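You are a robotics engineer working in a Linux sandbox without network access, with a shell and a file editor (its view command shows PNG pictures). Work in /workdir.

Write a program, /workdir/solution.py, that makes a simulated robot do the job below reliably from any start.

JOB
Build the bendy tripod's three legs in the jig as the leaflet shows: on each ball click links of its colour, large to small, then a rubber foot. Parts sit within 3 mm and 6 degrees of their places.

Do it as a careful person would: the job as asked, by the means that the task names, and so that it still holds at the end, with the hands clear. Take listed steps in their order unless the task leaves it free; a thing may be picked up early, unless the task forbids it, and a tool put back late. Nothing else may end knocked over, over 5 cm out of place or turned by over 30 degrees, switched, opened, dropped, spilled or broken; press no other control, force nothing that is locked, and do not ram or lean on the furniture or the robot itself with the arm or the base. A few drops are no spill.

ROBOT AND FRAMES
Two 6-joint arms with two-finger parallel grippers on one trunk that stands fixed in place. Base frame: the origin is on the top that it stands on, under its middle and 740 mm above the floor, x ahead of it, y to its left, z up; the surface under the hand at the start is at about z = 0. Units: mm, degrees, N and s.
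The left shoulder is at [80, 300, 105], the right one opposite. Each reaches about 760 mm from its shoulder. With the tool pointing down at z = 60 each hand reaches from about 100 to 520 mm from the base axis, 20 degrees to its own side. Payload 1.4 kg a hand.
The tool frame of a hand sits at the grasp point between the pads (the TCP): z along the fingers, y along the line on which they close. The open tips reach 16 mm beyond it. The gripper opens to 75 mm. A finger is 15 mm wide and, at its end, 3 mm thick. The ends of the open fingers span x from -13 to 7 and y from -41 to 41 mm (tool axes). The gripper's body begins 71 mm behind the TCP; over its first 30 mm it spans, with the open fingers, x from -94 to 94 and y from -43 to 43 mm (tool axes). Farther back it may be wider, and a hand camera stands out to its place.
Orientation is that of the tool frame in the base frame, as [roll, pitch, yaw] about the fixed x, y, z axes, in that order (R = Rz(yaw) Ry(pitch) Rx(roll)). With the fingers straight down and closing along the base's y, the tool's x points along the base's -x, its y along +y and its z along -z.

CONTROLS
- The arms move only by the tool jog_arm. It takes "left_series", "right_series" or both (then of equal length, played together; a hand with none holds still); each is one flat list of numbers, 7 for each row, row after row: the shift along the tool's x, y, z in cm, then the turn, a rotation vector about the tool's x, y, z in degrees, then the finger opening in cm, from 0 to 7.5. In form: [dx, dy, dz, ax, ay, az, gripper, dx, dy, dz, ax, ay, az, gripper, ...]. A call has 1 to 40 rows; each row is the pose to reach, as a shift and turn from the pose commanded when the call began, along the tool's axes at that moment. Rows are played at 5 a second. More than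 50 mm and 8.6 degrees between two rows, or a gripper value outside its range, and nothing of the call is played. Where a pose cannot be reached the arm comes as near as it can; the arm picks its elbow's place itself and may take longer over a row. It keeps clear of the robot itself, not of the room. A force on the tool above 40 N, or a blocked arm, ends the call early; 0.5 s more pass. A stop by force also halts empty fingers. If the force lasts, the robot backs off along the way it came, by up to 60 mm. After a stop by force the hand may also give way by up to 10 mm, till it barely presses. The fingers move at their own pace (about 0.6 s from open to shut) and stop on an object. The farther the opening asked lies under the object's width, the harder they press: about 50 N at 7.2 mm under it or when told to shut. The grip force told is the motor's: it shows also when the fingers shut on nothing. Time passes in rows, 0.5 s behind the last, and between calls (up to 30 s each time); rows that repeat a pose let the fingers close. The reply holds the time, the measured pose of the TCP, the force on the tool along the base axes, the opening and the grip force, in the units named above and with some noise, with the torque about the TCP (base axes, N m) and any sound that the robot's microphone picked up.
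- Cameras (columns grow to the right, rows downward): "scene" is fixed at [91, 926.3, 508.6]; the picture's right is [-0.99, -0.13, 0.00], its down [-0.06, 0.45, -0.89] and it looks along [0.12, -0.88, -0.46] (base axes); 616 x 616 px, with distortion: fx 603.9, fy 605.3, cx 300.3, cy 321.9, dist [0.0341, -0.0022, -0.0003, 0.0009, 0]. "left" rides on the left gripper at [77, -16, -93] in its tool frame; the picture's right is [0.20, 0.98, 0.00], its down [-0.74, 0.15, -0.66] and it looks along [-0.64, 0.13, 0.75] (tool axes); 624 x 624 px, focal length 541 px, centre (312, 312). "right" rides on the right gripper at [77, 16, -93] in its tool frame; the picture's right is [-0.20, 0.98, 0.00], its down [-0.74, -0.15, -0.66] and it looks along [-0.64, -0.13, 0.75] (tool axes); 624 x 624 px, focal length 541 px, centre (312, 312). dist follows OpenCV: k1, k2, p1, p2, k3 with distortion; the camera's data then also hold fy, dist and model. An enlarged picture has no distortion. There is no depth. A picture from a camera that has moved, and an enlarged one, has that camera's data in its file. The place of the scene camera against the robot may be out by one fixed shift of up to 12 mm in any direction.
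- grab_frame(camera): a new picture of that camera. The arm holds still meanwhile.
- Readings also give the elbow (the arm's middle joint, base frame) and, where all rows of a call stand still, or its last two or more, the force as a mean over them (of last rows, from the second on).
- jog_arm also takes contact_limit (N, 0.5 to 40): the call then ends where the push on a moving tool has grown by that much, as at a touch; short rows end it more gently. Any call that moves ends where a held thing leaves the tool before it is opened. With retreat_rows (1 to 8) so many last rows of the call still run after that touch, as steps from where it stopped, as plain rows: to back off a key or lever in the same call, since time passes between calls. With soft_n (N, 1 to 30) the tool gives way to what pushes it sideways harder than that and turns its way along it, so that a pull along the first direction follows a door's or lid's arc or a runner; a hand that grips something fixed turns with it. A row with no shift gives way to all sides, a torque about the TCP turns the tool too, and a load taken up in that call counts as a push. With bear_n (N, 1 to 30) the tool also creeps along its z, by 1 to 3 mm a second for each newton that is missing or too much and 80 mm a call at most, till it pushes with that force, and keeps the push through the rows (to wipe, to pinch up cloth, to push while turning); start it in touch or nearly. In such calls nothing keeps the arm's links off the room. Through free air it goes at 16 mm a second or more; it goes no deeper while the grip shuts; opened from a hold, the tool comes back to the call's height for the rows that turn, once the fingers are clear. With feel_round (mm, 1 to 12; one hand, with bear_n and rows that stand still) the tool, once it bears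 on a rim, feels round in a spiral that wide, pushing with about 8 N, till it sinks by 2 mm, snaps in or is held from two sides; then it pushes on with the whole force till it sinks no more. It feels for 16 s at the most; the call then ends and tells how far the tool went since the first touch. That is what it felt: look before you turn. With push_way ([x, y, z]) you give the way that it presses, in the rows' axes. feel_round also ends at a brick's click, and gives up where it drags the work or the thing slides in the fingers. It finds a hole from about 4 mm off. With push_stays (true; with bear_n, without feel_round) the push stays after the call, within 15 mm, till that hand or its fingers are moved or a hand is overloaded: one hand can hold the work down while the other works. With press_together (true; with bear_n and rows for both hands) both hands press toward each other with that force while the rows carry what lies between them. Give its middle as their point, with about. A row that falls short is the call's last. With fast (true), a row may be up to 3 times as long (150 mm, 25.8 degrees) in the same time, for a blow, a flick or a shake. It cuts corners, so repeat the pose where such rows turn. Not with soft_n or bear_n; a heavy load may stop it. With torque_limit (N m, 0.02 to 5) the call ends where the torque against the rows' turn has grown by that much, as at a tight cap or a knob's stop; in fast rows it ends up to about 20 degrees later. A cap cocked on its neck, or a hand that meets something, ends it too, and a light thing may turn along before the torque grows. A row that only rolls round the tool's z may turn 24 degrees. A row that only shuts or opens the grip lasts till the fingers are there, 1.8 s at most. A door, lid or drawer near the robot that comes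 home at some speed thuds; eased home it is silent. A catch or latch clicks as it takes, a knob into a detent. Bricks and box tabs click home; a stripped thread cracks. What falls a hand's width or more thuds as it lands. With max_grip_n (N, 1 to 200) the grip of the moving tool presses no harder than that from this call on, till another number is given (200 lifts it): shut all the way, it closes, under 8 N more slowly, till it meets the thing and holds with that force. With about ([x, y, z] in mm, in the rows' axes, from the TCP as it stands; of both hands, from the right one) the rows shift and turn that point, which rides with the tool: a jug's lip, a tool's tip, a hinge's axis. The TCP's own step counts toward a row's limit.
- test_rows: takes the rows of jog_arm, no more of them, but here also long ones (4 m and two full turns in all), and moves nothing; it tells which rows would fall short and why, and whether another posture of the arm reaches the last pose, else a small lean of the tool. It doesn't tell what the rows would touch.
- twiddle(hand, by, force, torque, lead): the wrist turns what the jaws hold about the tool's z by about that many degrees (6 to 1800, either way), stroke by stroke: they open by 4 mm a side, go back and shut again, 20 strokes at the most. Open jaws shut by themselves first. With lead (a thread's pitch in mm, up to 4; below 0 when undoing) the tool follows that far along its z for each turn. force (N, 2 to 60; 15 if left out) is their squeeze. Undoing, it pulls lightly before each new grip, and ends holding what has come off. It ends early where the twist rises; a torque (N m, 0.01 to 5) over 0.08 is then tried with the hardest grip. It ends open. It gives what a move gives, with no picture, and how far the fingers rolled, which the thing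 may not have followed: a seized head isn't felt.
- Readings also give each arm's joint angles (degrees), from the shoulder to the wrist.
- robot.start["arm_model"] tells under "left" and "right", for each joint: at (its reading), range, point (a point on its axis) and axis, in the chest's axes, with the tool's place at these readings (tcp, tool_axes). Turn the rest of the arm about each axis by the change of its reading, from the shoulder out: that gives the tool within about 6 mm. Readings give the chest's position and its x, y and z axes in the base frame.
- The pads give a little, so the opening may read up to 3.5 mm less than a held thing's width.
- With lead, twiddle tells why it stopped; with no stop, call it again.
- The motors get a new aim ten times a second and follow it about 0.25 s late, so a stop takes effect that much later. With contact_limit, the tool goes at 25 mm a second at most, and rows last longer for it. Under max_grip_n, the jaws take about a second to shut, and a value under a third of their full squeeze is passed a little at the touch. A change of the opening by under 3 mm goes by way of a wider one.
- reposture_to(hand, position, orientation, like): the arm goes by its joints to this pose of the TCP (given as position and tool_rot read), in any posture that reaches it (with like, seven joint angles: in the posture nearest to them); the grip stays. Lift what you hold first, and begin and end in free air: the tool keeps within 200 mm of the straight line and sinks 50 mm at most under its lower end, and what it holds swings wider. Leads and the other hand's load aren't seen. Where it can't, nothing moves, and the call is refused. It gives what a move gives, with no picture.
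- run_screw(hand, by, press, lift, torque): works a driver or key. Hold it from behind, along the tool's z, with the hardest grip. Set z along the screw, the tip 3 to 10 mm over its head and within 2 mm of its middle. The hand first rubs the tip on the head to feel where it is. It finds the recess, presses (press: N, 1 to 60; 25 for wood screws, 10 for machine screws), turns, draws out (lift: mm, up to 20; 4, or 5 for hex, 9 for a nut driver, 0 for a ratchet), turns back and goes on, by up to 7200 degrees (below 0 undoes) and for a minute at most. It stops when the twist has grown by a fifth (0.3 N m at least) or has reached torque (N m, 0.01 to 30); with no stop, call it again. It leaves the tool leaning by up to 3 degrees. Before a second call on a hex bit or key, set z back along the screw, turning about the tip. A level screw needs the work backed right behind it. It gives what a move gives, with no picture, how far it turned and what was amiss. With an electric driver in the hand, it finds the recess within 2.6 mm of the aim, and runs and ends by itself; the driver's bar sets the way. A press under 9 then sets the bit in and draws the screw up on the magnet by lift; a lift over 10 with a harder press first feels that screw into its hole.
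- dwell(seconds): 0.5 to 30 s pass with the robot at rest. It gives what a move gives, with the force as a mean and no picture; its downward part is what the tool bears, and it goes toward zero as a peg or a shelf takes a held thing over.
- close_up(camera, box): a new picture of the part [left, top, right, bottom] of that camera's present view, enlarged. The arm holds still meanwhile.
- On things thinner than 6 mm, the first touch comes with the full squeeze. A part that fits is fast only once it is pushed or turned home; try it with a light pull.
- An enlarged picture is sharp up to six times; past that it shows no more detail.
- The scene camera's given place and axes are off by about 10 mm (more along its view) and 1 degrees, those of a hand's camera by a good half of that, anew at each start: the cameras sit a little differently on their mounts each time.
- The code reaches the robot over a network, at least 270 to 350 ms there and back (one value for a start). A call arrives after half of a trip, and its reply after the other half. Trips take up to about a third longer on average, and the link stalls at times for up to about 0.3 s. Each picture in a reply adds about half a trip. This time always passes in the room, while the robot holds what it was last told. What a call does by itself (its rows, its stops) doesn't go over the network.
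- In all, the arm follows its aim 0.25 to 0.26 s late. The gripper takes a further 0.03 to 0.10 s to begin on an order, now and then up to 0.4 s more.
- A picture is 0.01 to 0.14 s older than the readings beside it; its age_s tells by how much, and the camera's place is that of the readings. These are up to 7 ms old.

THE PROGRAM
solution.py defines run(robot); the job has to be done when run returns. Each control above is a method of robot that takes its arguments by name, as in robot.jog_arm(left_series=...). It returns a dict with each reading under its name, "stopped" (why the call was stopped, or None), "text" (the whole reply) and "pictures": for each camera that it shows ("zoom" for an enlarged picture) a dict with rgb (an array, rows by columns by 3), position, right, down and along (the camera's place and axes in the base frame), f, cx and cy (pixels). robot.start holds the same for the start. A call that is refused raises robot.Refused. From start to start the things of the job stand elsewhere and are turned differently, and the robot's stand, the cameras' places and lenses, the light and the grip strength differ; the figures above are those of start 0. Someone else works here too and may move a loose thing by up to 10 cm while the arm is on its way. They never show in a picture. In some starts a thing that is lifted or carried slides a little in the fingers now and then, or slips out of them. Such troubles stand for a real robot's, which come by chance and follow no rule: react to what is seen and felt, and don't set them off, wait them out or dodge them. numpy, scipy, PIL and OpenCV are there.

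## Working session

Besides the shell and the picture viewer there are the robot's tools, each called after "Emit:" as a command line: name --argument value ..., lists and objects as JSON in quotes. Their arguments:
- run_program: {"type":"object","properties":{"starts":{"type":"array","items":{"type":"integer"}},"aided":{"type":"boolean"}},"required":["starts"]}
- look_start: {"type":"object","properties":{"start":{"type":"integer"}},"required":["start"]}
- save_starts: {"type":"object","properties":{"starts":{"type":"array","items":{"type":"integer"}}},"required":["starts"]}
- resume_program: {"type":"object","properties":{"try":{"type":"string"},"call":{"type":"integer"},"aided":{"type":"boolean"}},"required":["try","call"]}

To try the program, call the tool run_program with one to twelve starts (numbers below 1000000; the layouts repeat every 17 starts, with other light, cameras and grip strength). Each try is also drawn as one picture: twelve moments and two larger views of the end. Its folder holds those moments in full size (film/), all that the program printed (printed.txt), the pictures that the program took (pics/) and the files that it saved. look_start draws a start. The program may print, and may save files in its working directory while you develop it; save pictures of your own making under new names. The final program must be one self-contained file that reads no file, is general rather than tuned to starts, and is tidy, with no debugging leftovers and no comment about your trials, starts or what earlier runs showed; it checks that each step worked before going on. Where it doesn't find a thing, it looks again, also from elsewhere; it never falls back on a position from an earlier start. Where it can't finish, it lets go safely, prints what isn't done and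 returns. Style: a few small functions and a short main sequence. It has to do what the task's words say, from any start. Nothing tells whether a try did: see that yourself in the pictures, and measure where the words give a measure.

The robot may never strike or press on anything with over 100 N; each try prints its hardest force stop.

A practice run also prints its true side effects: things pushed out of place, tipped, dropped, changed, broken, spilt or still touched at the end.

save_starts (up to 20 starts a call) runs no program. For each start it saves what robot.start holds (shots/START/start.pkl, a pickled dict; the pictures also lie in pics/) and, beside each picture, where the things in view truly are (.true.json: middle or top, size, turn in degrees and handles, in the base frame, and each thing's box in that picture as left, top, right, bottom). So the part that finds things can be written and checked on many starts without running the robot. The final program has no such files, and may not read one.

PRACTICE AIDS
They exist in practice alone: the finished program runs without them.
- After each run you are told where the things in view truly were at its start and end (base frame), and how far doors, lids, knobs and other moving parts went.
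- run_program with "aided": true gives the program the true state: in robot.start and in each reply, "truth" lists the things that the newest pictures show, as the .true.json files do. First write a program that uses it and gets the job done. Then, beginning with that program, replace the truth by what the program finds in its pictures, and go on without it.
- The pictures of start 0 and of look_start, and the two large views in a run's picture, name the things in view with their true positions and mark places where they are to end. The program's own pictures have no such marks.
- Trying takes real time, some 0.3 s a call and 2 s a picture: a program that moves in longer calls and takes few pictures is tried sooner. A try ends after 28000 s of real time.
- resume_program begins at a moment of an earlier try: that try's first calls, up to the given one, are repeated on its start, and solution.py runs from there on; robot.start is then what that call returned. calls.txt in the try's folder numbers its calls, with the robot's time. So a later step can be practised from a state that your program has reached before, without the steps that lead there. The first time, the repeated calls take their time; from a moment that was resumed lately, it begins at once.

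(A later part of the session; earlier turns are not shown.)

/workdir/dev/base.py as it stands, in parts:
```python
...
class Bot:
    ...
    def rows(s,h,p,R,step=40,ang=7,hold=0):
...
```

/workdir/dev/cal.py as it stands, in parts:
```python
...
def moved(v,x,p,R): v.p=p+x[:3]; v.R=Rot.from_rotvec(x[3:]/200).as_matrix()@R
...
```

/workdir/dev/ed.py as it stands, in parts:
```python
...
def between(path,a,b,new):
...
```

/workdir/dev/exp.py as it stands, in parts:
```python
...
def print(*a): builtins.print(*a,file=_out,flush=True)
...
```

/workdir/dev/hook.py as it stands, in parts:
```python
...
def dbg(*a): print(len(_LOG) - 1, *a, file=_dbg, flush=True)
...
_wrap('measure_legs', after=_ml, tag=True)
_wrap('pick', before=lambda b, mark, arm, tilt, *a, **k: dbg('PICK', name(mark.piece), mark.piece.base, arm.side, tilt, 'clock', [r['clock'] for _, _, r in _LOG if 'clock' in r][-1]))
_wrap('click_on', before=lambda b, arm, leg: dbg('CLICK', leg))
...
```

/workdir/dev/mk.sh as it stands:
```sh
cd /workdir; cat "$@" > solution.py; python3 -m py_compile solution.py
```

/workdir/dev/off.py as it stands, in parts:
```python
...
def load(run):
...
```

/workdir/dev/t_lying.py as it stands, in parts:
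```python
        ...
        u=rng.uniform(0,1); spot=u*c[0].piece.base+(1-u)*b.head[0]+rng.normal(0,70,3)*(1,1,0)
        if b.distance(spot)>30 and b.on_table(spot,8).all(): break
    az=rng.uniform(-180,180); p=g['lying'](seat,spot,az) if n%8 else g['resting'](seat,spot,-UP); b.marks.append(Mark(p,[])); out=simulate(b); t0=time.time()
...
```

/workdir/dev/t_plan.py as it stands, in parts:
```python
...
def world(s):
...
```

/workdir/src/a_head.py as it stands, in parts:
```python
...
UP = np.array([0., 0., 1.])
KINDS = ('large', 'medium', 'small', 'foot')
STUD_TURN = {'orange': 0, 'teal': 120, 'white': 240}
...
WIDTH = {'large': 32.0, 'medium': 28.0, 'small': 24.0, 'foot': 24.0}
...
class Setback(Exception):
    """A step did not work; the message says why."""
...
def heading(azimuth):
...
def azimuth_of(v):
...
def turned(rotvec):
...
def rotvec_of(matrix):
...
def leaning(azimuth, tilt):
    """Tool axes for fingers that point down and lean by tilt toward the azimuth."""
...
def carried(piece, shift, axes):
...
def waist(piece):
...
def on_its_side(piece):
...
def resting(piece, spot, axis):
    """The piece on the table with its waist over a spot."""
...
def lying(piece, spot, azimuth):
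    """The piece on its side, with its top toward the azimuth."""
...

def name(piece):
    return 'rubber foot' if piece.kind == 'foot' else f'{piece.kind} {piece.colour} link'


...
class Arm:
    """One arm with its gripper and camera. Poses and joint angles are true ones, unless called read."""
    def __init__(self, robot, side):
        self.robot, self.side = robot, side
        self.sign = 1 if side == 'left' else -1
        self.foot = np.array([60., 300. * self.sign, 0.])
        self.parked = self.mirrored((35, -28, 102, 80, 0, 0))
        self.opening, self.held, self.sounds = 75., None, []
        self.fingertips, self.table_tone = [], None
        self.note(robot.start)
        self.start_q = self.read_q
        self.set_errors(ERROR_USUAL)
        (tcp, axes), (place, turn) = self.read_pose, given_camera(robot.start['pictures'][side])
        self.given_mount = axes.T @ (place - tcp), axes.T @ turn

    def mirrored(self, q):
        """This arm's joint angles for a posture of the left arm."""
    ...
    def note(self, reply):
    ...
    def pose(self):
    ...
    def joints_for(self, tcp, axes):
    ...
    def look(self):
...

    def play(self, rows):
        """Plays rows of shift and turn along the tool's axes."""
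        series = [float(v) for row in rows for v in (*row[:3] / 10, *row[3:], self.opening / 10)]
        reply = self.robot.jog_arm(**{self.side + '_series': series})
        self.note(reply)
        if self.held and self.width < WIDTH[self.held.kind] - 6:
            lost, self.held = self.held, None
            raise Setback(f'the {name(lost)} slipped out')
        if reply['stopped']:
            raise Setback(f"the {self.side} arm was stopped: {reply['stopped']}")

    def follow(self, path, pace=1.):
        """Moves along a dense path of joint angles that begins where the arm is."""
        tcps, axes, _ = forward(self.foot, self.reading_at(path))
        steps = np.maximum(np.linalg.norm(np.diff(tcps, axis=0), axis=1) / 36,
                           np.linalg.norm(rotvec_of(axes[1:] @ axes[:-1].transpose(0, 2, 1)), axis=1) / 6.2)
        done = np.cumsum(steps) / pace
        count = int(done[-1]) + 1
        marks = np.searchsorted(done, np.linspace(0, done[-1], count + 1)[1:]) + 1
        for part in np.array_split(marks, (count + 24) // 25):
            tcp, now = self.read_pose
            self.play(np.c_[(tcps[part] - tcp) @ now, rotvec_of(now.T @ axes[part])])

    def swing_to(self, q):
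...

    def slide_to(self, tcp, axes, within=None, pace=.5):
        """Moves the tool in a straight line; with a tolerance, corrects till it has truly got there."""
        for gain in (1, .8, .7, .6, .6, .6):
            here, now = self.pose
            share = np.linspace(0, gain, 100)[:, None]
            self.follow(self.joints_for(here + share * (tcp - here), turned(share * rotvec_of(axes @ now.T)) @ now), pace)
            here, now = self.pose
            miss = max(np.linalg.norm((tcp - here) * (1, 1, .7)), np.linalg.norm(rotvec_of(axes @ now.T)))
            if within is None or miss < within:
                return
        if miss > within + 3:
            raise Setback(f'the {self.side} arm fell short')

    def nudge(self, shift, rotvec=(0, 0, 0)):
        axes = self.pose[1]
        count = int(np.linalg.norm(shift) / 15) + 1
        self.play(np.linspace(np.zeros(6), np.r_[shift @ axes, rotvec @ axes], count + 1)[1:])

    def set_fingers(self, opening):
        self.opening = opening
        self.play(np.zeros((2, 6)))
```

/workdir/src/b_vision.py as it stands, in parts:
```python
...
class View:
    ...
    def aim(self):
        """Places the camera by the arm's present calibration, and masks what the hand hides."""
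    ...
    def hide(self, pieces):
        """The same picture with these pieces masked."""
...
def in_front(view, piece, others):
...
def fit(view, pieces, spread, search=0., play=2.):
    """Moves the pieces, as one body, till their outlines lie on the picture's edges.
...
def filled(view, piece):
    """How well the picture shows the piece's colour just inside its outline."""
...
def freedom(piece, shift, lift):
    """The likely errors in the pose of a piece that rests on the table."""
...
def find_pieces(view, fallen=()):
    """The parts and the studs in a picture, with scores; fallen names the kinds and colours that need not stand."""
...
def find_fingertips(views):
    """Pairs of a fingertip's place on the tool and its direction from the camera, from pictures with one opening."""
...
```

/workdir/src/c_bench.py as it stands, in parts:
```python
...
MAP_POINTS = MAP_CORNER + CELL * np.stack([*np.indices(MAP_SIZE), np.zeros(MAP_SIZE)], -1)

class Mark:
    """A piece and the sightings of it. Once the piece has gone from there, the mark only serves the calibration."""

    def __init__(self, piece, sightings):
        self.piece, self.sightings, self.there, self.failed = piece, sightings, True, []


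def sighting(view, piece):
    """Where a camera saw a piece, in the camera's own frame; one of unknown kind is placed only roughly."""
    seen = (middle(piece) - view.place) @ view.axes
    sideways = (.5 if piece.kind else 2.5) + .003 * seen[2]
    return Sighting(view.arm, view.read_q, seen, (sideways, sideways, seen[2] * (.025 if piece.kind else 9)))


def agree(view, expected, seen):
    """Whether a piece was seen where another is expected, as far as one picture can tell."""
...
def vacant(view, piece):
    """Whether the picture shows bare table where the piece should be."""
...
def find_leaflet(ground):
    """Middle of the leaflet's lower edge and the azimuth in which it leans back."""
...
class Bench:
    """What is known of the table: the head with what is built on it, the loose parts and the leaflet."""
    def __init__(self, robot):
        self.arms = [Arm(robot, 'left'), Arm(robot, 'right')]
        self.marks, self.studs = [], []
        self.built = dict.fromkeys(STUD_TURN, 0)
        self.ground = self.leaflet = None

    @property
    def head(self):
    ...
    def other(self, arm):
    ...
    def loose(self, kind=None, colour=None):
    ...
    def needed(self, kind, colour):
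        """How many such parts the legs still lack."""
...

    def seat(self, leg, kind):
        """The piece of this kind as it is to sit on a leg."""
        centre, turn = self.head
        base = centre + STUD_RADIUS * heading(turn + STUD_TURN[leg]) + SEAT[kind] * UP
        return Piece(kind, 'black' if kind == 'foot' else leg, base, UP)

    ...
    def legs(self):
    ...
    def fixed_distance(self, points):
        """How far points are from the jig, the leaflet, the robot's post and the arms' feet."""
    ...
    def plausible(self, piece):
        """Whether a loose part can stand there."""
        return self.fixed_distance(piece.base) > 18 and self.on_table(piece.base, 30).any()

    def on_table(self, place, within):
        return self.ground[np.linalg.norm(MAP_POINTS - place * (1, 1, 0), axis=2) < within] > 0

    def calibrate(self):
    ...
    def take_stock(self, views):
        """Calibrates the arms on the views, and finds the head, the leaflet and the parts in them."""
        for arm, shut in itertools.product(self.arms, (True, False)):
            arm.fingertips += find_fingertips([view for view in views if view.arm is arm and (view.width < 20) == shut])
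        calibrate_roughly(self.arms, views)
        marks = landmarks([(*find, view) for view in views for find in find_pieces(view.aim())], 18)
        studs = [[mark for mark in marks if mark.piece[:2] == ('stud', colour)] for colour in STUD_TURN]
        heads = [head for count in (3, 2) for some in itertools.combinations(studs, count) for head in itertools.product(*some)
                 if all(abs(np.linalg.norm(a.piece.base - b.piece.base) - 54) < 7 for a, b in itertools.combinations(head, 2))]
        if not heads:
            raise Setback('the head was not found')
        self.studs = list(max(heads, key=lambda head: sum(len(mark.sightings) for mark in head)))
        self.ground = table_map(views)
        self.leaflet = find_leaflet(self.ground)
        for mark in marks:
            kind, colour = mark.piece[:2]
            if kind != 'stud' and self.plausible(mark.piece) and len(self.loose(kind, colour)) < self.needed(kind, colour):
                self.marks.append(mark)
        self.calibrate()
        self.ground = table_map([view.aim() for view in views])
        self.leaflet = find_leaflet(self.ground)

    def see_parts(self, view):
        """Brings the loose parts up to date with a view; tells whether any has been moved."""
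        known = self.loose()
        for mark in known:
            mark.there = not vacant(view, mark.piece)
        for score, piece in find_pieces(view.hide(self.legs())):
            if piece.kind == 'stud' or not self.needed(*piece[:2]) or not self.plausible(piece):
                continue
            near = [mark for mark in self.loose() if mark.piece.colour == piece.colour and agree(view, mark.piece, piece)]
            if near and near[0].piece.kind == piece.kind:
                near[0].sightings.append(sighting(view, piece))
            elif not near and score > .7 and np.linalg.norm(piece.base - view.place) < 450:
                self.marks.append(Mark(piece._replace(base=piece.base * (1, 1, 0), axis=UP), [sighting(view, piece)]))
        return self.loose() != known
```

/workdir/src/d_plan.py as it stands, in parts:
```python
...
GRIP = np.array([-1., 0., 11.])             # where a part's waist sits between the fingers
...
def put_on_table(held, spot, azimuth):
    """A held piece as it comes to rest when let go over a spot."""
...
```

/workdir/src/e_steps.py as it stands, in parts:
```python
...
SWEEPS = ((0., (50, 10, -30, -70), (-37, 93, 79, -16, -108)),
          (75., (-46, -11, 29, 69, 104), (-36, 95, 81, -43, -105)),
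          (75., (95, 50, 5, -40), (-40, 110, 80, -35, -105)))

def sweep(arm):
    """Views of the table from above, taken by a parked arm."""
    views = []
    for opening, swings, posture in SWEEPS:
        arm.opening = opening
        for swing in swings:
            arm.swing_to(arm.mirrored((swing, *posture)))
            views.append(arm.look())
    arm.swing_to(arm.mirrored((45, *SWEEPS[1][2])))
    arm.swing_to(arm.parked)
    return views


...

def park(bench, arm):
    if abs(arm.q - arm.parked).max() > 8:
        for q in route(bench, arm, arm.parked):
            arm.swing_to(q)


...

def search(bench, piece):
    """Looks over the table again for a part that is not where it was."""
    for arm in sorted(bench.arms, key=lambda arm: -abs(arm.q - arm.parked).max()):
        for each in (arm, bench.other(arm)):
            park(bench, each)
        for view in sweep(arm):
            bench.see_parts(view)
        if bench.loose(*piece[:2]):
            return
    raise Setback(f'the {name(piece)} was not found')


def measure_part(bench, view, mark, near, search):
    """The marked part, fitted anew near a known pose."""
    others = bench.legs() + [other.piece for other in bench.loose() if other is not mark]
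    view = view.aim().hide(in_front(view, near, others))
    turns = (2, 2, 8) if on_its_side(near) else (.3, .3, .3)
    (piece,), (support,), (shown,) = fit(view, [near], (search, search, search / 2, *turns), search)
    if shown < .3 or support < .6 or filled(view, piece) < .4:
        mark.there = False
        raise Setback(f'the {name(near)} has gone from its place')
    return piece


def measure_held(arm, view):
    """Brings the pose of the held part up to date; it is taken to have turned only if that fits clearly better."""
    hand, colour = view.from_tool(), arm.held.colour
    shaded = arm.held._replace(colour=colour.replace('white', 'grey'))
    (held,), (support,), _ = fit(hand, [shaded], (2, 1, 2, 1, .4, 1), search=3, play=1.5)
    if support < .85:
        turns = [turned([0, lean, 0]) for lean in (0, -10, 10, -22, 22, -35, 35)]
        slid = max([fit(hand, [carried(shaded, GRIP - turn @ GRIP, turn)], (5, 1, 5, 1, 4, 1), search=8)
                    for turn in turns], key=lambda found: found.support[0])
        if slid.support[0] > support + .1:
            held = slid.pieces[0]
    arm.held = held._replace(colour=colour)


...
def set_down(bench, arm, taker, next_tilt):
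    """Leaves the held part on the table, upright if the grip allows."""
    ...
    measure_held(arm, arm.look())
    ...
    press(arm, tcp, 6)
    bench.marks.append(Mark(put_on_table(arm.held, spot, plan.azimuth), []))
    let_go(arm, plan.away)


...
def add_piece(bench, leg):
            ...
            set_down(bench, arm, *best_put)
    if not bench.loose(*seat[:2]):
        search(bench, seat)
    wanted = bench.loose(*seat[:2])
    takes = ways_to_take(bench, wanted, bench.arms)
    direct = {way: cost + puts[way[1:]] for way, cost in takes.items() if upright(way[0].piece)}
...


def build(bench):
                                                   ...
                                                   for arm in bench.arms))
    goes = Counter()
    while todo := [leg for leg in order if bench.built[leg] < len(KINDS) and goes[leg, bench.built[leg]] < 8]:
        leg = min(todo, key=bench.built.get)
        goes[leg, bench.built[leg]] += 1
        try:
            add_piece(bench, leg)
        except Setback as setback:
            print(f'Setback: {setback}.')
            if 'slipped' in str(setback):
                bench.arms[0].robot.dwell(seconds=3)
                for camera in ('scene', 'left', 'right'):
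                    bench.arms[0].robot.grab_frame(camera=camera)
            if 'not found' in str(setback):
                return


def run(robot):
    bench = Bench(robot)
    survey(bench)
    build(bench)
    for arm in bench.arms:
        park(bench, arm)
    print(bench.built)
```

```bash
cd /workdir && python3 - <<'EOF'
import sys; sys.path.insert(0,'dev'); from ed import *
between('src/a_head.py','    def play(self','    def follow(','''    def play(self, rows):
        """Plays rows of shift and turn along the tool's axes."""
        series = [float(v) for row in rows for v in (*row[:3] / 10, *row[3:], self.opening / 10)]
        try:
            reply = self.robot.jog_arm(**{self.side + '_series': series})
        except self.robot.Refused as refusal:
            raise Setback(f'a move was refused: {refusal}')
        self.note(reply)
        if self.held and (reply['stopped'] or self.width < WIDTH[self.held.kind] - 3):
            self.note(self.robot.dwell(seconds=1))
            if self.width < 5:
                lost, self.held = self.held, None
                raise Setback(f'the {name(lost)} slipped out')
        if reply['stopped']:
            self.stops += 1
            raise Setback(f"the {self.side} arm was stopped: {reply['stopped']}")

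''')
between('src/a_head.py','    def slide_to(self','    def set_fingers(','''    def slide_to(self, tcp, axes, within=None, pace=.5):
        """Moves the tool in a straight line; with a tolerance, corrects till it has truly got there."""
        lead, usual_lead = np.zeros(3), 10 + .06 * np.linalg.norm(tcp - self.pose[0])
        for gain in (1, .8, .7, .6, .6, .6):
            here, now = self.pose
            share = np.linspace(0, gain, 100)[:, None]
            line = here + share * (tcp - here)
            self.follow(self.joints_for(line, turned(share * rotvec_of(axes @ now.T)) @ now), pace)
            here, now = self.pose
            lead += line[-1] - here
            if np.linalg.norm(lead) > usual_lead:
                self.nudge(-lead)
                raise Setback(f'the {self.side} arm was held up')
            miss = max(np.linalg.norm((tcp - here) * (1, 1, .7)), np.linalg.norm(rotvec_of(axes @ now.T)))
            if within is None or miss < within:
                return
        if miss > within + 3:
            raise Setback(f'the {self.side} arm fell short')

    def nudge(self, shift):
        count = int(np.linalg.norm(shift) / 15) + 1
        self.play(np.linspace(np.zeros(6), np.r_[shift @ self.pose[1], 0, 0, 0], count + 1)[1:])

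''')
sub('src/a_head.py',"self.opening, self.held, self.sounds = 75., None, []","self.opening, self.held, self.sounds, self.stops = 75., None, [], 0")
between('src/c_bench.py','class Mark:','def sighting(','''class Mark:
    """A piece and the sightings of it. Once the piece has gone from there, the mark only serves the calibration.

    trust is 1 for what the survey saw, and less for what only single pictures have shown since.
    """

    def __init__(self, piece, sightings, trust=1.):
        self.piece, self.sightings, self.trust = piece, sightings, trust
        self.there, self.failed = True, []


''')
between('src/c_bench.py','    def see_parts(',None,'''    def see_parts(self, view):
        """Brings the loose parts up to date with a view; tells whether any has been moved."""
        known = self.loose()
        for mark in known:
            mark.there = not vacant(view, mark.piece)
        sorts = {self.seat(leg, kind)[:2] for leg in STUD_TURN for kind in KINDS}
        disturbed = {sort for sort in sorts if not self.accounted_for(*sort, trust=1)}
        for score, piece in find_pieces(view.hide(self.legs()), disturbed):
            distance = np.linalg.norm(piece.base - view.place)
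            if piece.kind == 'stud' or not self.needed(*piece[:2]) or not self.plausible(piece):
                continue
            near = [mark for mark in self.loose() if mark.piece.colour == piece.colour and agree(view, mark.piece, piece)]
            same = [mark for mark in near if mark.piece.kind == piece.kind and mark.piece.axis @ piece.axis > .94]
            trust = score - distance / 3000
            if same:
                same[0].sightings.append(sighting(view, piece))
                same[0].trust = max(same[0].trust, trust)
            elif score > .72 and distance < 700 and all(mark.trust < trust for mark in near):
                for mark in near:
                    mark.there = False
                self.marks.append(Mark(settled(piece), [sighting(view, piece)], trust))
        return self.loose() != known
''')
sub('src/c_bench.py','''    def seat(self, leg''','''    def likeliest(self, kind, colour):
        return sorted(self.loose(kind, colour), key=lambda mark: -mark.trust)[:self.needed(kind, colour)]

    def accounted_for(self, kind, colour, trust=0.):
        """Whether all parts of this sort are known with that much trust."""
        return sum(mark.trust >= trust for mark in self.loose(kind, colour)) >= self.needed(kind, colour)

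    def seat(self, leg''',
 '''        """Whether a loose part can stand there."""
        return self.fixed_distance(piece.base) > 18 and self.on_table(piece.base, 30).any()

    def on_table(self, place, within):
        return self.ground[np.linalg.norm(MAP_POINTS - place * (1, 1, 0), axis=2) < within] > 0
''','''        """Whether a loose part can be there."""
        spot = waist(piece) * (1, 1, 0)
        around = self.ground[np.linalg.norm(MAP_POINTS - spot, axis=2) < 30]
        return self.fixed_distance(spot) > 6 and (around > 0).any()
''')
sub('src/a_head.py','''def name(piece):''','''def settled(piece):
    """A piece that was seen on the table, in the exact posture in which it can rest there."""
    if on_its_side(piece):
        return lying(piece, waist(piece), azimuth_of(piece.axis))
    return resting(piece, waist(piece), np.sign(piece.axis[2]) * UP)


def name(piece):''')
between('src/e_steps.py','def sweep(','def park(','''def sweep(arm, offset):
    """Views of the table from above, taken by a parked arm; an offset puts them that far between the usual ones."""
    views = []
    for opening, swings, posture in SWEEPS:
        arm.opening = opening
        for swing in np.interp(np.arange(len(swings)) + offset % 1, range(len(swings)), swings):
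            arm.swing_to(arm.mirrored((swing, *posture)))
            views.append(arm.look())
    arm.swing_to(arm.mirrored((45, *SWEEPS[1][2])))
    arm.swing_to(arm.parked)
    return views


def survey(bench):
    for arm in bench.arms:
        arm.slide_to(arm.foot + 180 * heading(arm.q[0]) + 225 * UP, leaning(arm.q[0], 22), pace=1)
        arm.swing_to(arm.parked)
    views = []
    for offset in (0, .5):
        views += [view for arm in bench.arms for view in sweep(arm, offset)]
        if bench.take_stock(views):
            return
    raise Setback("the tripod's head was not found")


''')
sub('src/c_bench.py',"""            raise Setback('the head was not found')""","            return False",
 """        self.leaflet = find_leaflet(self.ground)

    def see_parts""","""        self.leaflet = find_leaflet(self.ground)
        return True

    def see_parts""",
 '''"""Calibrates the arms on the views, and finds the head, the leaflet and the parts in them."""''','''"""Calibrates the arms on the views and finds the head, the leaflet and the parts; false if there is no head."""''',
 "arm.fingertips += find_fingertips([view for view in views if view.arm is arm and (view.width < 20) == shut])","arm.fingertips += find_fingertips([view for view in views if view.arm is arm and (view.width < 20) == shut])")
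between('src/e_steps.py','def search(','def measure_held(','''def search(bench, piece):
    """Looks over the table again, from other places than before, for a part that is not where it was."""
    bench.searches[piece[:2]] += 1
    arms = sorted(bench.arms, key=lambda arm: -abs(arm.q - arm.parked).max())
    for arm in arms:
        park(bench, arm)
    for arm in arms:
        for view in sweep(arm, .37 * bench.searches.total()):
            bench.see_parts(view)
        if bench.accounted_for(*piece[:2], trust=.7):
            return


def measure_part(bench, view, mark, near, search):
    """The marked part, fitted anew near a known pose."""
    others = bench.legs() + [other.piece for other in bench.loose() if other is not mark]
    view = view.aim().hide(in_front(view, near, others))
    (piece,), (support,), (shown,) = fit(view, [near], freedom(near, search, search / 2), search)
    if shown < .3 or support < .6 or filled(view, piece) < .4:
        mark.there = False
        raise Setback(f'the {name(near)} has gone from its place')
    return piece


''')
sub('src/c_bench.py',"self.ground = self.leaflet = None","self.ground = self.leaflet = None\n        self.searches = Counter()")
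sub('src/e_steps.py',"""        turns = [turned([0, lean, 0]) for lean in (0, -10, 10, -22, 22, -35, 35)]
        slid = max([fit(hand, [carried(shaded, GRIP - turn @ GRIP, turn)], (5, 1, 5, 1, 4, 1), search=8)
                    for turn in turns], key=lambda found: found.support[0])
""","""        guesses = [carried(shaded, GRIP - turn @ GRIP - sunk * shaded.axis, turn) for sunk in (0, 12)
                   for turn in turned(np.outer((0, -10, 10, -22, 22, -35, 35), (0, 1, 0)))]
        slid = max((fit(hand, [guess], (5, 1, 5, 1, 4, 1), search=8) for guess in guesses), key=lambda found: found.support)
""","Mark(put_on_table(arm.held, spot, plan.azimuth), [])","Mark(put_on_table(arm.held, spot, plan.azimuth), [], trust=0.)",
"""    if not bench.loose(*seat[:2]):
        search(bench, seat)
    wanted = bench.loose(*seat[:2])
""","""    if not bench.accounted_for(*seat[:2]) and bench.searches[seat[:2]] < 4:
        search(bench, seat)
    wanted = bench.likeliest(*seat[:2])
    if not wanted:
        raise Setback(f'the {name(seat)} was not found')
""")
between('src/e_steps.py','    goes = Counter()',None,'''    goes = Counter()
    while todo := [leg for leg in order if bench.built[leg] < len(KINDS) and goes[leg, bench.built[leg]] < 12]:
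        if sum(arm.stops for arm in bench.arms) > 2:
            raise Setback('the arms keep running into something')
        leg = min(todo, key=bench.built.get)
        goes[leg, bench.built[leg]] += 1
        attempt(add_piece, bench, leg)


def clear_away(bench, arm):
    if arm.held:
        set_down(bench, arm, arm, 22)
    park(bench, arm)


def attempt(step, *arguments):
    """Runs a step and tells whether it worked."""
    try:
        step(*arguments)
    except Setback as setback:
        print(f'Setback: {setback}.')
        return False
    return True


def run(robot):
    bench = Bench(robot)
    if attempt(survey, bench):
        attempt(build, bench)
        for arm in bench.arms:
            attempt(clear_away, bench, arm)
    missing = [f'{kind} of the {leg} leg' for leg, count in bench.built.items() for kind in KINDS[count:]]
    print('Not done: ' + ', '.join(missing) + '.' if missing else 'All three legs are built.')
''')
sub('dev/t_lying.py',"and b.on_table(spot,8).all()","and 90<spot[0]<650 and abs(spot[1])<560")
EOF
cat > dev/drop.py <<'EOF'


# ======================= dev: staged slips
_drop_rng = np.random.default_rng(); _play = Arm.play; _drops = [0]
def _slippy(s, rows):
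    if s.held and _drops[0] < 4 and s.pose[0][2] > 60 and np.abs(rows[-1][:3]).max() > 20 and _drop_rng.random() < .13:
        _drops[0] += 1; dbg('STAGED SLIP', name(s.held), s.pose[0])
        s.robot.jog_arm(**{s.side + '_series': [0, 0, 0, 0, 0, 0, 5.] * 5}); s.robot.jog_arm(**{s.side + '_series': [0, 0, 0, 0, 0, 0, 0.] * 3})
    return _play(s, rows)
Arm.play = _slippy
EOF
sed -i "s/^_wrap('search'.*/_wrap('search', before=lambda *a: dbg('SEARCH', a[1][:2]), after=lambda r, b, p: dbg('  found', [(m.piece.base, m.piece.axis, round(m.trust, 2)) for m in b.loose(*p[:2])], 'others', [(name(m.piece), m.piece.base, round(m.trust, 2)) for m in b.loose() if m.trust < 1 and m.piece[:2] != p[:2]]))/; s/dbg('PICK', name(mark.piece), mark.piece.base,/dbg('PICK', name(mark.piece), mark.piece.base, '' if upright(mark.piece) else mark.piece.axis,/" dev/hook.py
cat > /tmp/t.py <<'EOF'
import sys; sys.path.insert(0,'/workdir/dev'); from t_plan import *
for s in range(17):
    b=world(s); b.built=dict.fromkeys(b.built,4); out=[]
    for a in b.arms:
        way=[a.parked]+[a.mirrored((sw,*p)) for o,ss,p in g['SWEEPS'] for sw in ss]+[a.mirrored((45,*g['SWEEPS'][1][2])),a.parked]
        q=np.vstack([np.linspace(x,y,20) for x,y in zip(way,way[1:])]); tcp,ax,J=g['forward'](a.base,q); S=g['hand_spheres'](a,75,None); H=tcp[:,None]+S[:,:3]@ax.transpose(0,2,1)
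        d=np.hstack([b.distance(H)-S[:,3],b.distance(g['link_spheres'](q,J))-42]).min(1); out.append((round(d.min()),int(d.argmin())))
    print(s,out,end='; ')
EOF
export OMP_NUM_THREADS=1; python3 /tmp/t.py; python3 - <<'EOF'
import sys,glob; sys.path.insert(0,'dev'); from off import *
from scipy.spatial.transform import Rotation as R
D=[]
for run in glob.glob('runs/021_*'):
    L,F=pickle.load(open(run+'/log.pkl','rb')); last=L[0][2]
    for n,k,r in L[1:]:
        if n!='jog_arm': continue
        s=list(k)[0][:-7]; row=np.array(k[s+'_series'][-7:]); A=R.from_euler('xyz',last[s+'_tool_rot'],degrees=True).as_matrix(); sent=A@row[:3]*10
        D.append((np.linalg.norm(sent),np.linalg.norm(sent-(np.array(r[s+'_position'])-last[s+'_position'])),abs(row[3:6]).max())); last=r
D=np.array(D); print()
for a,b in ((4,10),(10,30),(30,60),(60,90),(90,200),(200,300),(300,900)): m=(D[:,0]>a)&(D[:,0]<=b); print(a,b,m.sum(),np.percentile(D[m,1],[50,90,99,100]))
EOF
```

```text
0 [(42, 257), (44, 79)]; 1 [(44, 79), (44, 79)]; 2 [(44, 79), (44, 79)]; 3 [(44, 79), (44, 79)]; 4 [(44, 79), (44, 79)]; 5 [(44, 79), (44, 79)]; 6 [(44, 79), (44, 79)]; 7 [(44, 79), (44, 79)]; 8 [(44, 79), (44, 79)]; 9 [(44, 79), (44, 79)]; 10 [(44, 79), (44, 79)]; 11 [(44, 79), (44, 79)]; 12 [(44, 79), (44, 79)]; 13 [(44, 79), (44, 79)]; 14 [(44, 79), (44, 79)]; 15 [(44, 79), (44, 79)]; 16 [(44, 79), (44, 79)]; 
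4 10 231 [2.3 5.2 7.5 8. ]
10 30 302 [ 2.4  5.5  8.1 10.8]
30 60 129 [2.7 5.  7.1 7.1]
60 90 238 [2.7 5.1 6.6 6.7]
90 200 388 [2.6 4.7 6.7 7.8]
200 300 94 [2.8 5.  6.6 7.1]
300 900 72 [2.9 4.9 8.9 9.3]
```

```bash
cd /workdir && python3 - <<'EOF'
import sys; sys.path.insert(0,'dev'); from ed import *
sub('src/a_head.py',"lead, usual_lead = np.zeros(3), 10 + .06 * np.linalg.norm(tcp - self.pose[0])","lead = np.zeros(3)","> usual_lead:","> 14:")
EOF
sh dev/mk.sh src/[a-z]_*.py dev/hook.py dev/drop.py
```

```text
(no output)
```

Emit:
run_program --starts '[43,46,47,48,49,50]' --aided true

```text
start 43: the program ran to its end; ended at 1061 s after 611 calls; force stops 0; side effects: none; picture: runs/023_start43/film.png
truly, at the start (base frame, mm): medium orange link middle [311.0, 315.0, 25.0], turned 47.0 degrees; small orange link middle [348.0, 127.0, 22.0], turned -164.0 degrees; rubber foot middle [375.0, -80.0, 15.0], turned 107.0 degrees; large teal link middle [202.0, -194.0, 27.0], turned 27.0 degrees; small teal link middle [151.0, 79.0, 22.0], turned -178.0 degrees; rubber foot middle [193.0, 403.0, 15.0], turned -133.0 degrees; large white link middle [415.0, 479.0, 27.0], turned -25.0 degrees; medium white link middle [232.0, -100.0, 25.0], turned -76.0 degrees; small white link middle [239.0, 258.0, 22.0], turned -7.0 degrees; rubber foot middle [214.0, 350.0, 15.0], turned -21.0 degrees; leaflet middle [538.0, 171.0, 133.0], turned -92.0 degrees; bendy tripod head middle [229.0, 130.0, 46.0], turned -90.0 degrees
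truly, at the end (base frame, mm): large orange link middle [260.0, 130.0, 95.0], turned 1.0 degrees; medium orange link middle [260.0, 130.0, 135.0], turned 5.0 degrees; small orange link middle [260.0, 130.0, 170.0], turned -162.0 degrees; rubber foot middle [260.0, 130.0, 197.0], turned 118.0 degrees; large teal link middle [213.0, 156.0, 95.0], turned 40.0 degrees; medium teal link middle [213.0, 156.0, 135.0], turned 35.0 degrees; small teal link middle [213.0, 156.0, 170.0], turned 154.0 degrees; rubber foot middle [193.0, 403.0, 15.0], turned -133.0 degrees; large white link middle [214.0, 103.0, 95.0], turned -48.0 degrees; medium white link middle [214.0, 103.0, 135.0], turned -72.0 degrees; small white link middle [234.0, 120.0, 70.0], turned -178.0 degrees; rubber foot middle [213.0, 156.0, 197.0], turned -26.0 degrees; bendy tripod head middle [229.0, 129.0, 46.0], turned -90.0 degrees; leaflet middle [538.0, 171.0, 133.0], turned -92.0 degrees; dive filter middle [272.0, -795.0, 35.0], turned -90.0 degrees
Setback: the small white link slipped out.
Setback: the small white link was not found.
Setback: the small white link was not found.
Setback: the small white link was not found.
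Setback: the small white link was not found.
Setback: the small white link was not found.
Setback: the small white link was not found.
Setback: the small white link was not found.
Setback: the small white link was not found.
Setback: the small white link was not found.
Setback: the small white link was not found.
Setback: the small white link was not found.
Setback: the left arm was held up.
Setback: the left arm was held up.
Not done: small of the white leg, foot of the white leg.

start 46: the program ran to its end; ended at 1076 s after 602 calls; force stops 0; side effects: none; picture: runs/023_start46/film.png
truly, at the start (base frame, mm): large orange link middle [149.0, 194.0, 27.0], turned 147.0 degrees; medium orange link middle [261.0, 197.0, 25.0], turned 16.0 degrees; small orange link middle [188.0, 73.0, 22.0], turned 175.0 degrees; rubber foot middle [239.0, -276.0, 15.0], turned -161.0 degrees; small teal link middle [357.0, -234.0, 22.0], turned -110.0 degrees; rubber foot middle [197.0, 137.0, 15.0], turned -170.0 degrees; large white link middle [404.0, 212.0, 27.0], turned 111.0 degrees; medium white link middle [329.0, -85.0, 25.0], turned -6.0 degrees; small white link middle [404.0, 49.0, 22.0], turned 152.0 degrees; rubber foot middle [326.0, 270.0, 15.0], turned 39.0 degrees; leaflet middle [565.0, 159.0, 133.0], turned -88.0 degrees; bendy tripod head middle [279.0, 80.0, 46.0], turned -90.0 degrees
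truly, at the end (base frame, mm): medium orange link middle [310.0, 80.0, 135.0], turned 19.0 degrees; small orange link middle [310.0, 80.0, 170.0], turned 166.0 degrees; rubber foot middle [264.0, 107.0, 197.0], turned -68.0 degrees; large teal link middle [264.0, 107.0, 95.0], turned -149.0 degrees; medium teal link middle [264.0, 107.0, 135.0], turned 74.0 degrees; small teal link middle [264.0, 107.0, 170.0], turned -52.0 degrees; rubber foot middle [264.0, 53.0, 197.0], turned 160.0 degrees; large white link middle [264.0, 53.0, 95.0], turned 127.0 degrees; medium white link middle [264.0, 53.0, 135.0], turned 14.0 degrees; small white link middle [264.0, 53.0, 170.0], turned 166.0 degrees; rubber foot middle [310.0, 80.0, 197.0], turned -3.0 degrees; bendy tripod head middle [279.0, 80.0, 46.0], turned -90.0 degrees; leaflet middle [565.0, 159.0, 133.0], turned -88.0 degrees
Setback: the large teal link slipped out.
Setback: a part has been moved.
Setback: the medium orange link slipped out.
Setback: the medium orange link slipped out.
Setback: the rubber foot slipped out.
All three legs are built.

start 47: the program ran to its end; ended at 1163 s after 651 calls; force stops 0; side effects: none; picture: runs/023_start47/film.png
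truly, at the start (base frame, mm): large orange link middle [317.0, 260.0, 27.0], turned -108.0 degrees; medium orange link middle [113.0, -126.0, 25.0], turned -146.0 degrees; small orange link middle [198.0, 400.0, 22.0], turned -1.0 degrees; rubber foot middle [289.0, -172.0, 15.0], turned -47.0 degrees; large teal link middle [133.0, 43.0, 27.0], turned -50.0 degrees; medium teal link middle [176.0, 106.0, 25.0], turned 67.0 degrees; small teal link middle [173.0, -90.0, 22.0], turned -69.0 degrees; rubber foot middle [329.0, 315.0, 15.0], turned 171.0 degrees; medium white link middle [300.0, -290.0, 25.0], turned -24.0 degrees; small white link middle [424.0, -30.0, 22.0], turned 136.0 degrees; rubber foot middle [229.0, 509.0, 15.0], turned 18.0 degrees; bendy tripod head middle [279.0, 80.0, 46.0], turned -90.0 degrees; leaflet middle [588.0, 83.0, 133.0], turned -86.0 degrees
truly, at the end (base frame, mm): large orange link middle [310.0, 79.0, 95.0], turned -130.0 degrees; medium orange link middle [310.0, 79.0, 135.0], turned -145.0 degrees; small orange link middle [310.0, 79.0, 170.0], turned -112.0 degrees; rubber foot middle [310.0, 79.0, 197.0], turned -24.0 degrees; large teal link middle [264.0, 106.0, 95.0], turned -33.0 degrees; medium teal link middle [264.0, 106.0, 135.0], turned 45.0 degrees; small teal link middle [264.0, 106.0, 170.0], turned -155.0 degrees; rubber foot middle [264.0, 53.0, 197.0], turned 116.0 degrees; large white link middle [264.0, 53.0, 95.0], turned 94.0 degrees; medium white link middle [264.0, 53.0, 135.0], turned 30.0 degrees; small white link middle [264.0, 53.0, 170.0], turned 159.0 degrees; rubber foot middle [264.0, 106.0, 197.0], turned -79.0 degrees; bendy tripod head middle [279.0, 79.0, 46.0], turned -90.0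 degrees
Setback: a part has been moved.
Setback: the medium orange link slipped out.
Setback: the medium teal link slipped out.
Setback: the small teal link slipped out.
Setback: the small teal link slipped out.
All three legs are built.

start 48: the program ran to its end; ended at 1280 s after 676 calls; force stops 0; side effects: none; picture: runs/023_start48/film.png
truly, at the start (base frame, mm): large orange link middle [224.0, 318.0, 27.0], turned -105.0 degrees; medium orange link middle [185.0, 216.0, 25.0], turned 92.0 degrees; small orange link middle [292.0, 532.0, 22.0], turned 0.0 degrees; rubber foot middle [133.0, 42.0, 15.0], turned 149.0 degrees; large teal link middle [340.0, 3.0, 27.0], turned -124.0 degrees; medium teal link middle [294.0, 367.0, 25.0], turned 103.0 degrees; small teal link middle [424.0, 54.0, 22.0], turned -103.0 degrees; rubber foot middle [365.0, 285.0, 15.0], turned -93.0 degrees; large white link middle [307.0, 484.0, 27.0], turned 174.0 degrees; medium white link middle [411.0, 211.0, 25.0], turned -30.0 degrees; small white link middle [197.0, -54.0, 22.0], turned -49.0 degrees; rubber foot middle [148.0, 104.0, 15.0], turned 29.0 degrees; leaflet middle [588.0, 197.0, 133.0], turned -94.0 degrees; bendy tripod head middle [279.0, 130.0, 46.0], turned -90.0 degrees
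truly, at the end (base frame, mm): large orange link middle [310.0, 129.0, 95.0], turned -170.0 degrees; rubber foot middle [263.0, 103.0, 197.0], turned 134.0 degrees; medium teal link middle [263.0, 156.0, 135.0], turned 35.0 degrees; small teal link middle [263.0, 156.0, 170.0], turned -28.0 degrees; rubber foot middle [263.0, 156.0, 197.0], turned 155.0 degrees; medium white link middle [263.0, 103.0, 135.0], turned -65.0 degrees; small white link middle [263.0, 103.0, 170.0], turned -25.0 degrees; rubber foot middle [148.0, 104.0, 15.0], turned 29.0 degrees; dive filter middle [322.0, -795.0, 35.0], turned -90.0 degrees
Setback: the large white link slipped out.
Setback: the medium orange link slipped out.
Setback: the medium orange link slipped out.
Setback: the medium orange link slipped out.
Setback: a part has been moved.
Setback: a part has been moved.
Setback: the small orange link has gone from its place.
Setback: the small orange link slipped out.
Setback: the left arm was stopped: stopped in row 1 (left hand): the held thing left the tool; the commanded pose is now the measured one.
Setback: a part has been moved.
Setback: the small orange link is out of reach.
Setback: the small orange link is out of reach.
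Setback: the small orange link is out of reach.
Setback: the small orange link is out of reach.
Not done: small of the orange leg, foot of the orange leg.

start 49: the program ran to its end; ended at 777 s after 512 calls; force stops 0; side effects: none; picture: runs/023_start49/film.png
truly, at the start (base frame, mm): large orange link middle [381.0, 361.0, 27.0], turned 162.0 degrees; medium orange link middle [227.0, 192.0, 25.0], turned -162.0 degrees; small orange link middle [286.0, 283.0, 22.0], turned 46.0 degrees; rubber foot middle [253.0, -10.0, 15.0], turned 157.0 degrees; large teal link middle [213.0, 25.0, 27.0], turned 71.0 degrees; medium teal link middle [474.0, 387.0, 25.0], turned -2.0 degrees; small teal link middle [155.0, 111.0, 22.0], turned -59.0 degrees; rubber foot middle [569.0, 309.0, 15.0], turned -89.0 degrees; large white link middle [368.0, -1.0, 27.0], turned -45.0 degrees; medium white link middle [165.0, -40.0, 25.0], turned -63.0 degrees; small white link middle [57.0, 77.0, 22.0], turned -9.0 degrees; rubber foot middle [419.0, 467.0, 15.0], turned 132.0 degrees; bendy tripod head middle [325.0, 142.0, 46.0], turned -135.0 degrees; leaflet middle [497.0, -102.0, 133.0], turned -136.0 degrees
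truly, at the end (base frame, mm): large orange link middle [347.0, 120.0, 95.0], turned 81.0 degrees; medium orange link middle [347.0, 120.0, 135.0], turned -176.0 degrees; small orange link middle [347.0, 120.0, 170.0], turned 2.0 degrees; rubber foot middle [347.0, 120.0, 197.0], turned -176.0 degrees; large teal link middle [333.0, 172.0, 95.0], turned 86.0 degrees; medium teal link middle [333.0, 172.0, 135.0], turned -61.0 degrees; small teal link middle [333.0, 172.0, 170.0], turned -50.0 degrees; rubber foot middle [295.0, 134.0, 197.0], turned -125.0 degrees; large white link middle [295.0, 134.0, 95.0], turned 10.0 degrees; medium white link middle [295.0, 134.0, 135.0], turned -24.0 degrees; small white link middle [295.0, 134.0, 170.0], turned 76.0 degrees; rubber foot middle [333.0, 172.0, 197.0], turned 82.0 degrees; bendy tripod head middle [325.0, 142.0, 46.0], turned -135.0 degrees; leaflet middle [497.0, -102.0, 133.0], turned -136.0 degrees
Setback: a part has been moved.
Setback: the small orange link slipped out.
Setback: the rubber foot slipped out.
All three legs are built.

start 50: the program ran to its end; ended at 885 s after 520 calls; force stops 0; side effects: none; picture: runs/023_start50/film.png
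truly, at the start (base frame, mm): large orange link middle [195.0, 411.0, 27.0], turned -149.0 degrees; small orange link middle [235.0, 240.0, 22.0], turned 169.0 degrees; rubber foot middle [367.0, -112.0, 15.0], turned -123.0 degrees; large teal link middle [376.0, -17.0, 27.0], turned 40.0 degrees; medium teal link middle [524.0, 333.0, 25.0], turned 75.0 degrees; small teal link middle [442.0, -203.0, 22.0], turned 163.0 degrees; large white link middle [420.0, 128.0, 27.0], turned -113.0 degrees; medium white link middle [189.0, 19.0, 25.0], turned 172.0 degrees; small white link middle [391.0, 257.0, 22.0], turned 162.0 degrees; rubber foot middle [489.0, 246.0, 15.0], turned -175.0 degrees; bendy tripod head middle [279.0, 80.0, 46.0], turned -90.0 degrees; leaflet middle [583.0, -7.0, 133.0], turned -87.0 degrees
truly, at the end (base frame, mm): large orange link middle [311.0, 80.0, 95.0], turned 101.0 degrees; medium orange link middle [311.0, 80.0, 135.0], turned 21.0 degrees; small orange link middle [311.0, 80.0, 170.0], turned 125.0 degrees; rubber foot middle [264.0, 53.0, 197.0], turned -128.0 degrees; medium teal link middle [264.0, 106.0, 135.0], turned 14.0 degrees; small teal link middle [264.0, 106.0, 170.0], turned -146.0 degrees; rubber foot middle [311.0, 80.0, 197.0], turned -167.0 degrees; large white link middle [264.0, 53.0, 95.0], turned -118.0 degrees; medium white link middle [264.0, 53.0, 135.0], turned 159.0 degrees; small white link middle [264.0, 53.0, 170.0], turned 119.0 degrees; rubber foot middle [264.0, 106.0, 197.0], turned 171.0 degrees; bendy tripod head middle [280.0, 79.0, 46.0], turned -90.0 degrees
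Setback: the large teal link slipped out.
Setback: a part has been moved.
All three legs are built.
```

```bash
cd /workdir; for s in 43 46 47 49 50; do echo == $s; grep -E "STAGED|!! (stopped|None.*thud)|SETBACK in (pick|click|set)|found|DOWN|PICK.*\] \[" runs/023_start$s/dbg.txt | cut -c1-200 | sed 's/array//g; s/np.float64//g'; done
```

```text
== 43
278 STAGED SLIP small white link [215.  152.7 239.3]
282   SETBACK in click_on the small white link slipped out 
340   found [] others []
396   found [] others []
452   found [] others []
508   found [] others []
577   SETBACK in pick the left arm was held up 
585   SETBACK in pick the left arm was held up 
== 46
130 STAGED SLIP large teal link [234.2 155.  176.1]
131    !! None ['heard: thud']
134   SETBACK in click_on the large teal link slipped out 
163   found [(([314.5, 208.3,  20.7]), ([-1. ,  0.2, -0.2]), (0.76))] others []
163 PICK large teal link [314.5 208.3  20.7] [-1.   0.2 -0.2] left 45 clock 294.1
172 DOWN (([140., 548.,   0.]), Approach(cost=(6.581763543644673), azimuth=(155.93336288217546), away=([-39.9,  17.8,  52.1]))) tilt -52.54752217457681 -40.0
215   SETBACK in pick a part has been moved 
226 STAGED SLIP medium orange link [243.6 204.9  80.9]
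230   SETBACK in click_on the medium orange link slipped out 
259   found [(([241.4, 199. ,   0. ]), ([0., 0., 1.]), (0.86))] others []
271 STAGED SLIP medium orange link [232.5 176.1  84.1]
275   SETBACK in click_on the medium orange link slipped out 
304   found [(([230. , 173.8,   0. ]), ([0., 0., 1.]), (0.8))] others []
486 STAGED SLIP rubber foot [285.6 271.1  84.6]
490   SETBACK in click_on the rubber foot slipped out 
519   found [(([195.1, 135.4,   0. ]), ([0., 0., 1.]), 1.0), (([ 237.1, -275.9,    0. ]), ([0., 0., 1.]), 1.0), (([293. , 270.1,   0. ]), ([0., 0., 1.]), (0.84)
== 47
62   SETBACK in pick a part has been moved 
171 STAGED SLIP medium orange link [215.4  38.8 178.9]
172    !! None ['heard: thud, thud']
175   SETBACK in click_on the medium orange link slipped out 
204   found [(([ 133.5, -128.8,   18.2]), ([ 0.6, -0.8, -0.2]), (0.71))] others []
204 PICK medium orange link [ 133.5 -128.8   18.2] [ 0.6 -0.8 -0.2] right -40 clock 367.5
214 DOWN (([260., -52.,   0.]), Approach(cost=(1.3312681063055565), azimuth=(50.340841786914986), away=([-30.7, -37. ,  48.1]))) tilt 66.60512886282505 45.0
298 STAGED SLIP medium teal link [169.8 137.2  90.8]
302   SETBACK in click_on the medium teal link slipped out 
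331   found [(([168.5, 129.5,   0. ]), ([0., 0., 1.]), (0.85))] others []
432 STAGED SLIP small teal link [176.9 110.  238. ]
433    !! None ['heard: thud, thud']
436   SETBACK in click_on the small teal link slipped out 
465   found [(([217.5, -34.7,  16. ]), ([ 0.3, -0.9, -0.2]), (0.79))] others []
465 PICK small teal link [217.5 -34.7  16. ] [ 0.3 -0.9 -0.2] right 45 clock 835.4
476 DOWN (([140., -52.,   0.]), Approach(cost=(7.09926354364471), azimuth=(-20.01385543693), away=([ 41.1, -15. ,  52.1]))) tilt -60.559843999644876 -40.0
503 STAGED SLIP small teal link [142.7 -23.6  91.1]
507   SETBACK in click_on the small teal link slipped out 
536   found [(([141.9, -28.4,   0. ]), ([0., 0., 1.]), (0.85))] others []
== 49
62   SETBACK in pick a part has been moved 
259 STAGED SLIP small orange link [252.2 285.7  87.4]
263   SETBACK in click_on the small orange link slipped out 
292   found [(([259.1, 285.4,   0. ]), ([0., 0., 1.]), (0.86))] others []
417 STAGED SLIP rubber foot [532.8 305.8  86.5]
421   SETBACK in click_on the rubber foot slipped out 
450   found [(([417. , 466.6,   0. ]), ([0., 0., 1.]), 1.0), (([541.7, 307.9,   0. ]), ([0., 0., 1.]), (0.8))] others []
== 50
141 STAGED SLIP large teal link [285.7 110.5 241.6]
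142    !! None ['heard: thud, thud']
145   SETBACK in click_on the large teal link slipped out 
174   found [(([224.3, 181.8,  20.7]), ([ 0.6,  0.8, -0.2]), (0.84))] others []
174 PICK large teal link [224.3 181.8  20.7] [ 0.6  0.8 -0.2] right 22 clock 310.2
189 DOWN (([ 380., -292.,    0.]), Approach(cost=(3.61), azimuth=(95.82113859346454), away=([  3.5, -34.1,  58.7]))) tilt 125.2729715697373 30.272971569737294
203 PICK large teal link [ 381.1 -302.6   20.7] [-0.1  1.  -0.2] right -40 clock 385.8
213 DOWN (([284., -52.,   0.]), Approach(cost=(1.3537681063055258), azimuth=(55.14578011656308), away=([-27.5, -39.5,  48.1]))) tilt 64.58330868938307 45.0
293   SETBACK in pick a part has been moved 
```

```bash
cd /workdir && grep -E "STAGED|!! (stopped|None.*thud)|SETBACK|found|DOWN|PICK|SEARCH" runs/023_start48/dbg.txt | cut -c1-260 | sed 's/array//g; s/np.float64//g'
```

```text
60 PICK large orange link [224.1 312.3   0. ]  left 22 clock 104.1
87 PICK large white link [308.7 477.5   0. ]  left 22 clock 169.4
99 STAGED SLIP large white link [201.9 164.7 170.4]
100    !! None ['heard: thud, thud']
103   SETBACK in click_on the large white link slipped out 
103 SEARCH ('large', 'white')
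132   found [(([ 99. , 197.8,   0. ]), ([0., 0., 1.]), (0.76))] others []
132 PICK large white link [ 99.  197.8   0. ]  right 38 clock 258.9
186 PICK large teal link [336.2   0.7   0. ]  left 22 clock 367.3
216 PICK medium orange link [182.8 212.3   0. ]  left 27 clock 417.5
226 STAGED SLIP medium orange link [148.9 219.   83.9]
230   SETBACK in click_on the medium orange link slipped out 
230 SEARCH ('medium', 'orange')
259   found [(([154.2, 213.3,   0. ]), ([0., 0., 1.]), (0.86))] others []
259 PICK medium orange link [154.2 213.3   0. ]  right 38 clock 493.2
270 STAGED SLIP medium orange link [169.4 176.6  78.3]
274   SETBACK in click_on the medium orange link slipped out 
274 SEARCH ('medium', 'orange')
303   found [(([165.1, 180.1,   0. ]), ([0., 0., 1.]), (0.8))] others []
303 PICK medium orange link [165.1 180.1   0. ]  left 22 clock 592.4
313 STAGED SLIP medium orange link [136.  186.4  86.2]
317   SETBACK in click_on the medium orange link slipped out 
317 SEARCH ('medium', 'orange')
346   found [(([146.6, 185.4,   0. ]), ([0., 0., 1.]), (0.86))] others [('small teal link', ([426.5,  50.9,   0. ]), (0.81)), ('medium white link', ([414.9, 212.3,   0. ]), (0.76))]
346 PICK medium orange link [146.6 185.4   0. ]  left 22 clock 675.3
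348   SETBACK in pick a part has been moved 
348 PICK medium orange link [146.6 185.4   0. ]  left 22 clock 705.1
377 PICK medium white link [410.6 208.5   0. ]  left 22 clock 758.5
405 PICK medium teal link [294.2 365.    0. ]  left 22 clock 802.0
436 PICK small orange link [296.2 525.6   0. ]  left 27 clock 849.7
439   SETBACK in pick a part has been moved 
439 PICK small orange link [296.2 525.6   0. ]  left 27 clock 858.7
445   SETBACK in measure_part the small orange link has gone from its place 0.99/0.26
447   SETBACK in pick the small orange link has gone from its place 
447 PICK small orange link [295.5 542.    0. ]  left 27 clock 872.6
458    !! None ['heard: thud']
459   SETBACK in click_on the small orange link slipped out 
459 SEARCH ('small', 'orange')
460    !! stopped in row 1 (left hand): the held thing left the tool; the commanded pose is now the measured one []
460   SETBACK in search the left arm was stopped: stopped in row 1 (left hand): the held thing left the tool; the commanded pose is now the measured one 
460 SEARCH ('small', 'orange')
489   found [(([386. , 303.5,  16. ]), ([-0.9,  0.2, -0.2]), (0.76))] others [('small teal link', ([423.6,  52.5,   0. ]), (0.82))]
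489 PICK rubber foot [364.2 282.2   0. ]  left 32 clock 947.3
500 DOWN (([356., 428.,   0.]), Approach(cost=(0.0), azimuth=(20.330436801234644), away=([-33.7, -12.5,  57.8]))) tilt 31.855358904174867 31.855358904174867
513 PICK small orange link [386.  303.7  16. ] [-0.9  0.2 -0.2] left 45 clock 1002.7
516   SETBACK in pick a part has been moved 
516 PICK rubber foot [356. 428.   0.]  left 22 clock 1009.0
526 DOWN (([332., 428.,   0.]), Approach(cost=(0.0), azimuth=(21.811447786190328), away=([-23.4,  -9.4,  63.2]))) tilt 21.751499602741305 21.751499602741305
540 PICK rubber foot [332. 428.   0.]  left 22 clock 1047.2
550 DOWN (([308., 428.,   0.]), Approach(cost=(0.0), azimuth=(23.500354210532823), away=([-23.2, -10.1,  63.1]))) tilt 21.812614392524655 21.812614392524655
562 PICK small white link [195.  -55.2   0. ]  left 27 clock 1079.4
592 PICK small teal link [423.1  52.1   0. ]  left 22 clock 1131.6
620 PICK rubber foot [132.   41.6   0. ]  right 32 clock 1176.9
648 PICK rubber foot [308.3 430.4   0. ]  left 38 clock 1227.1
```

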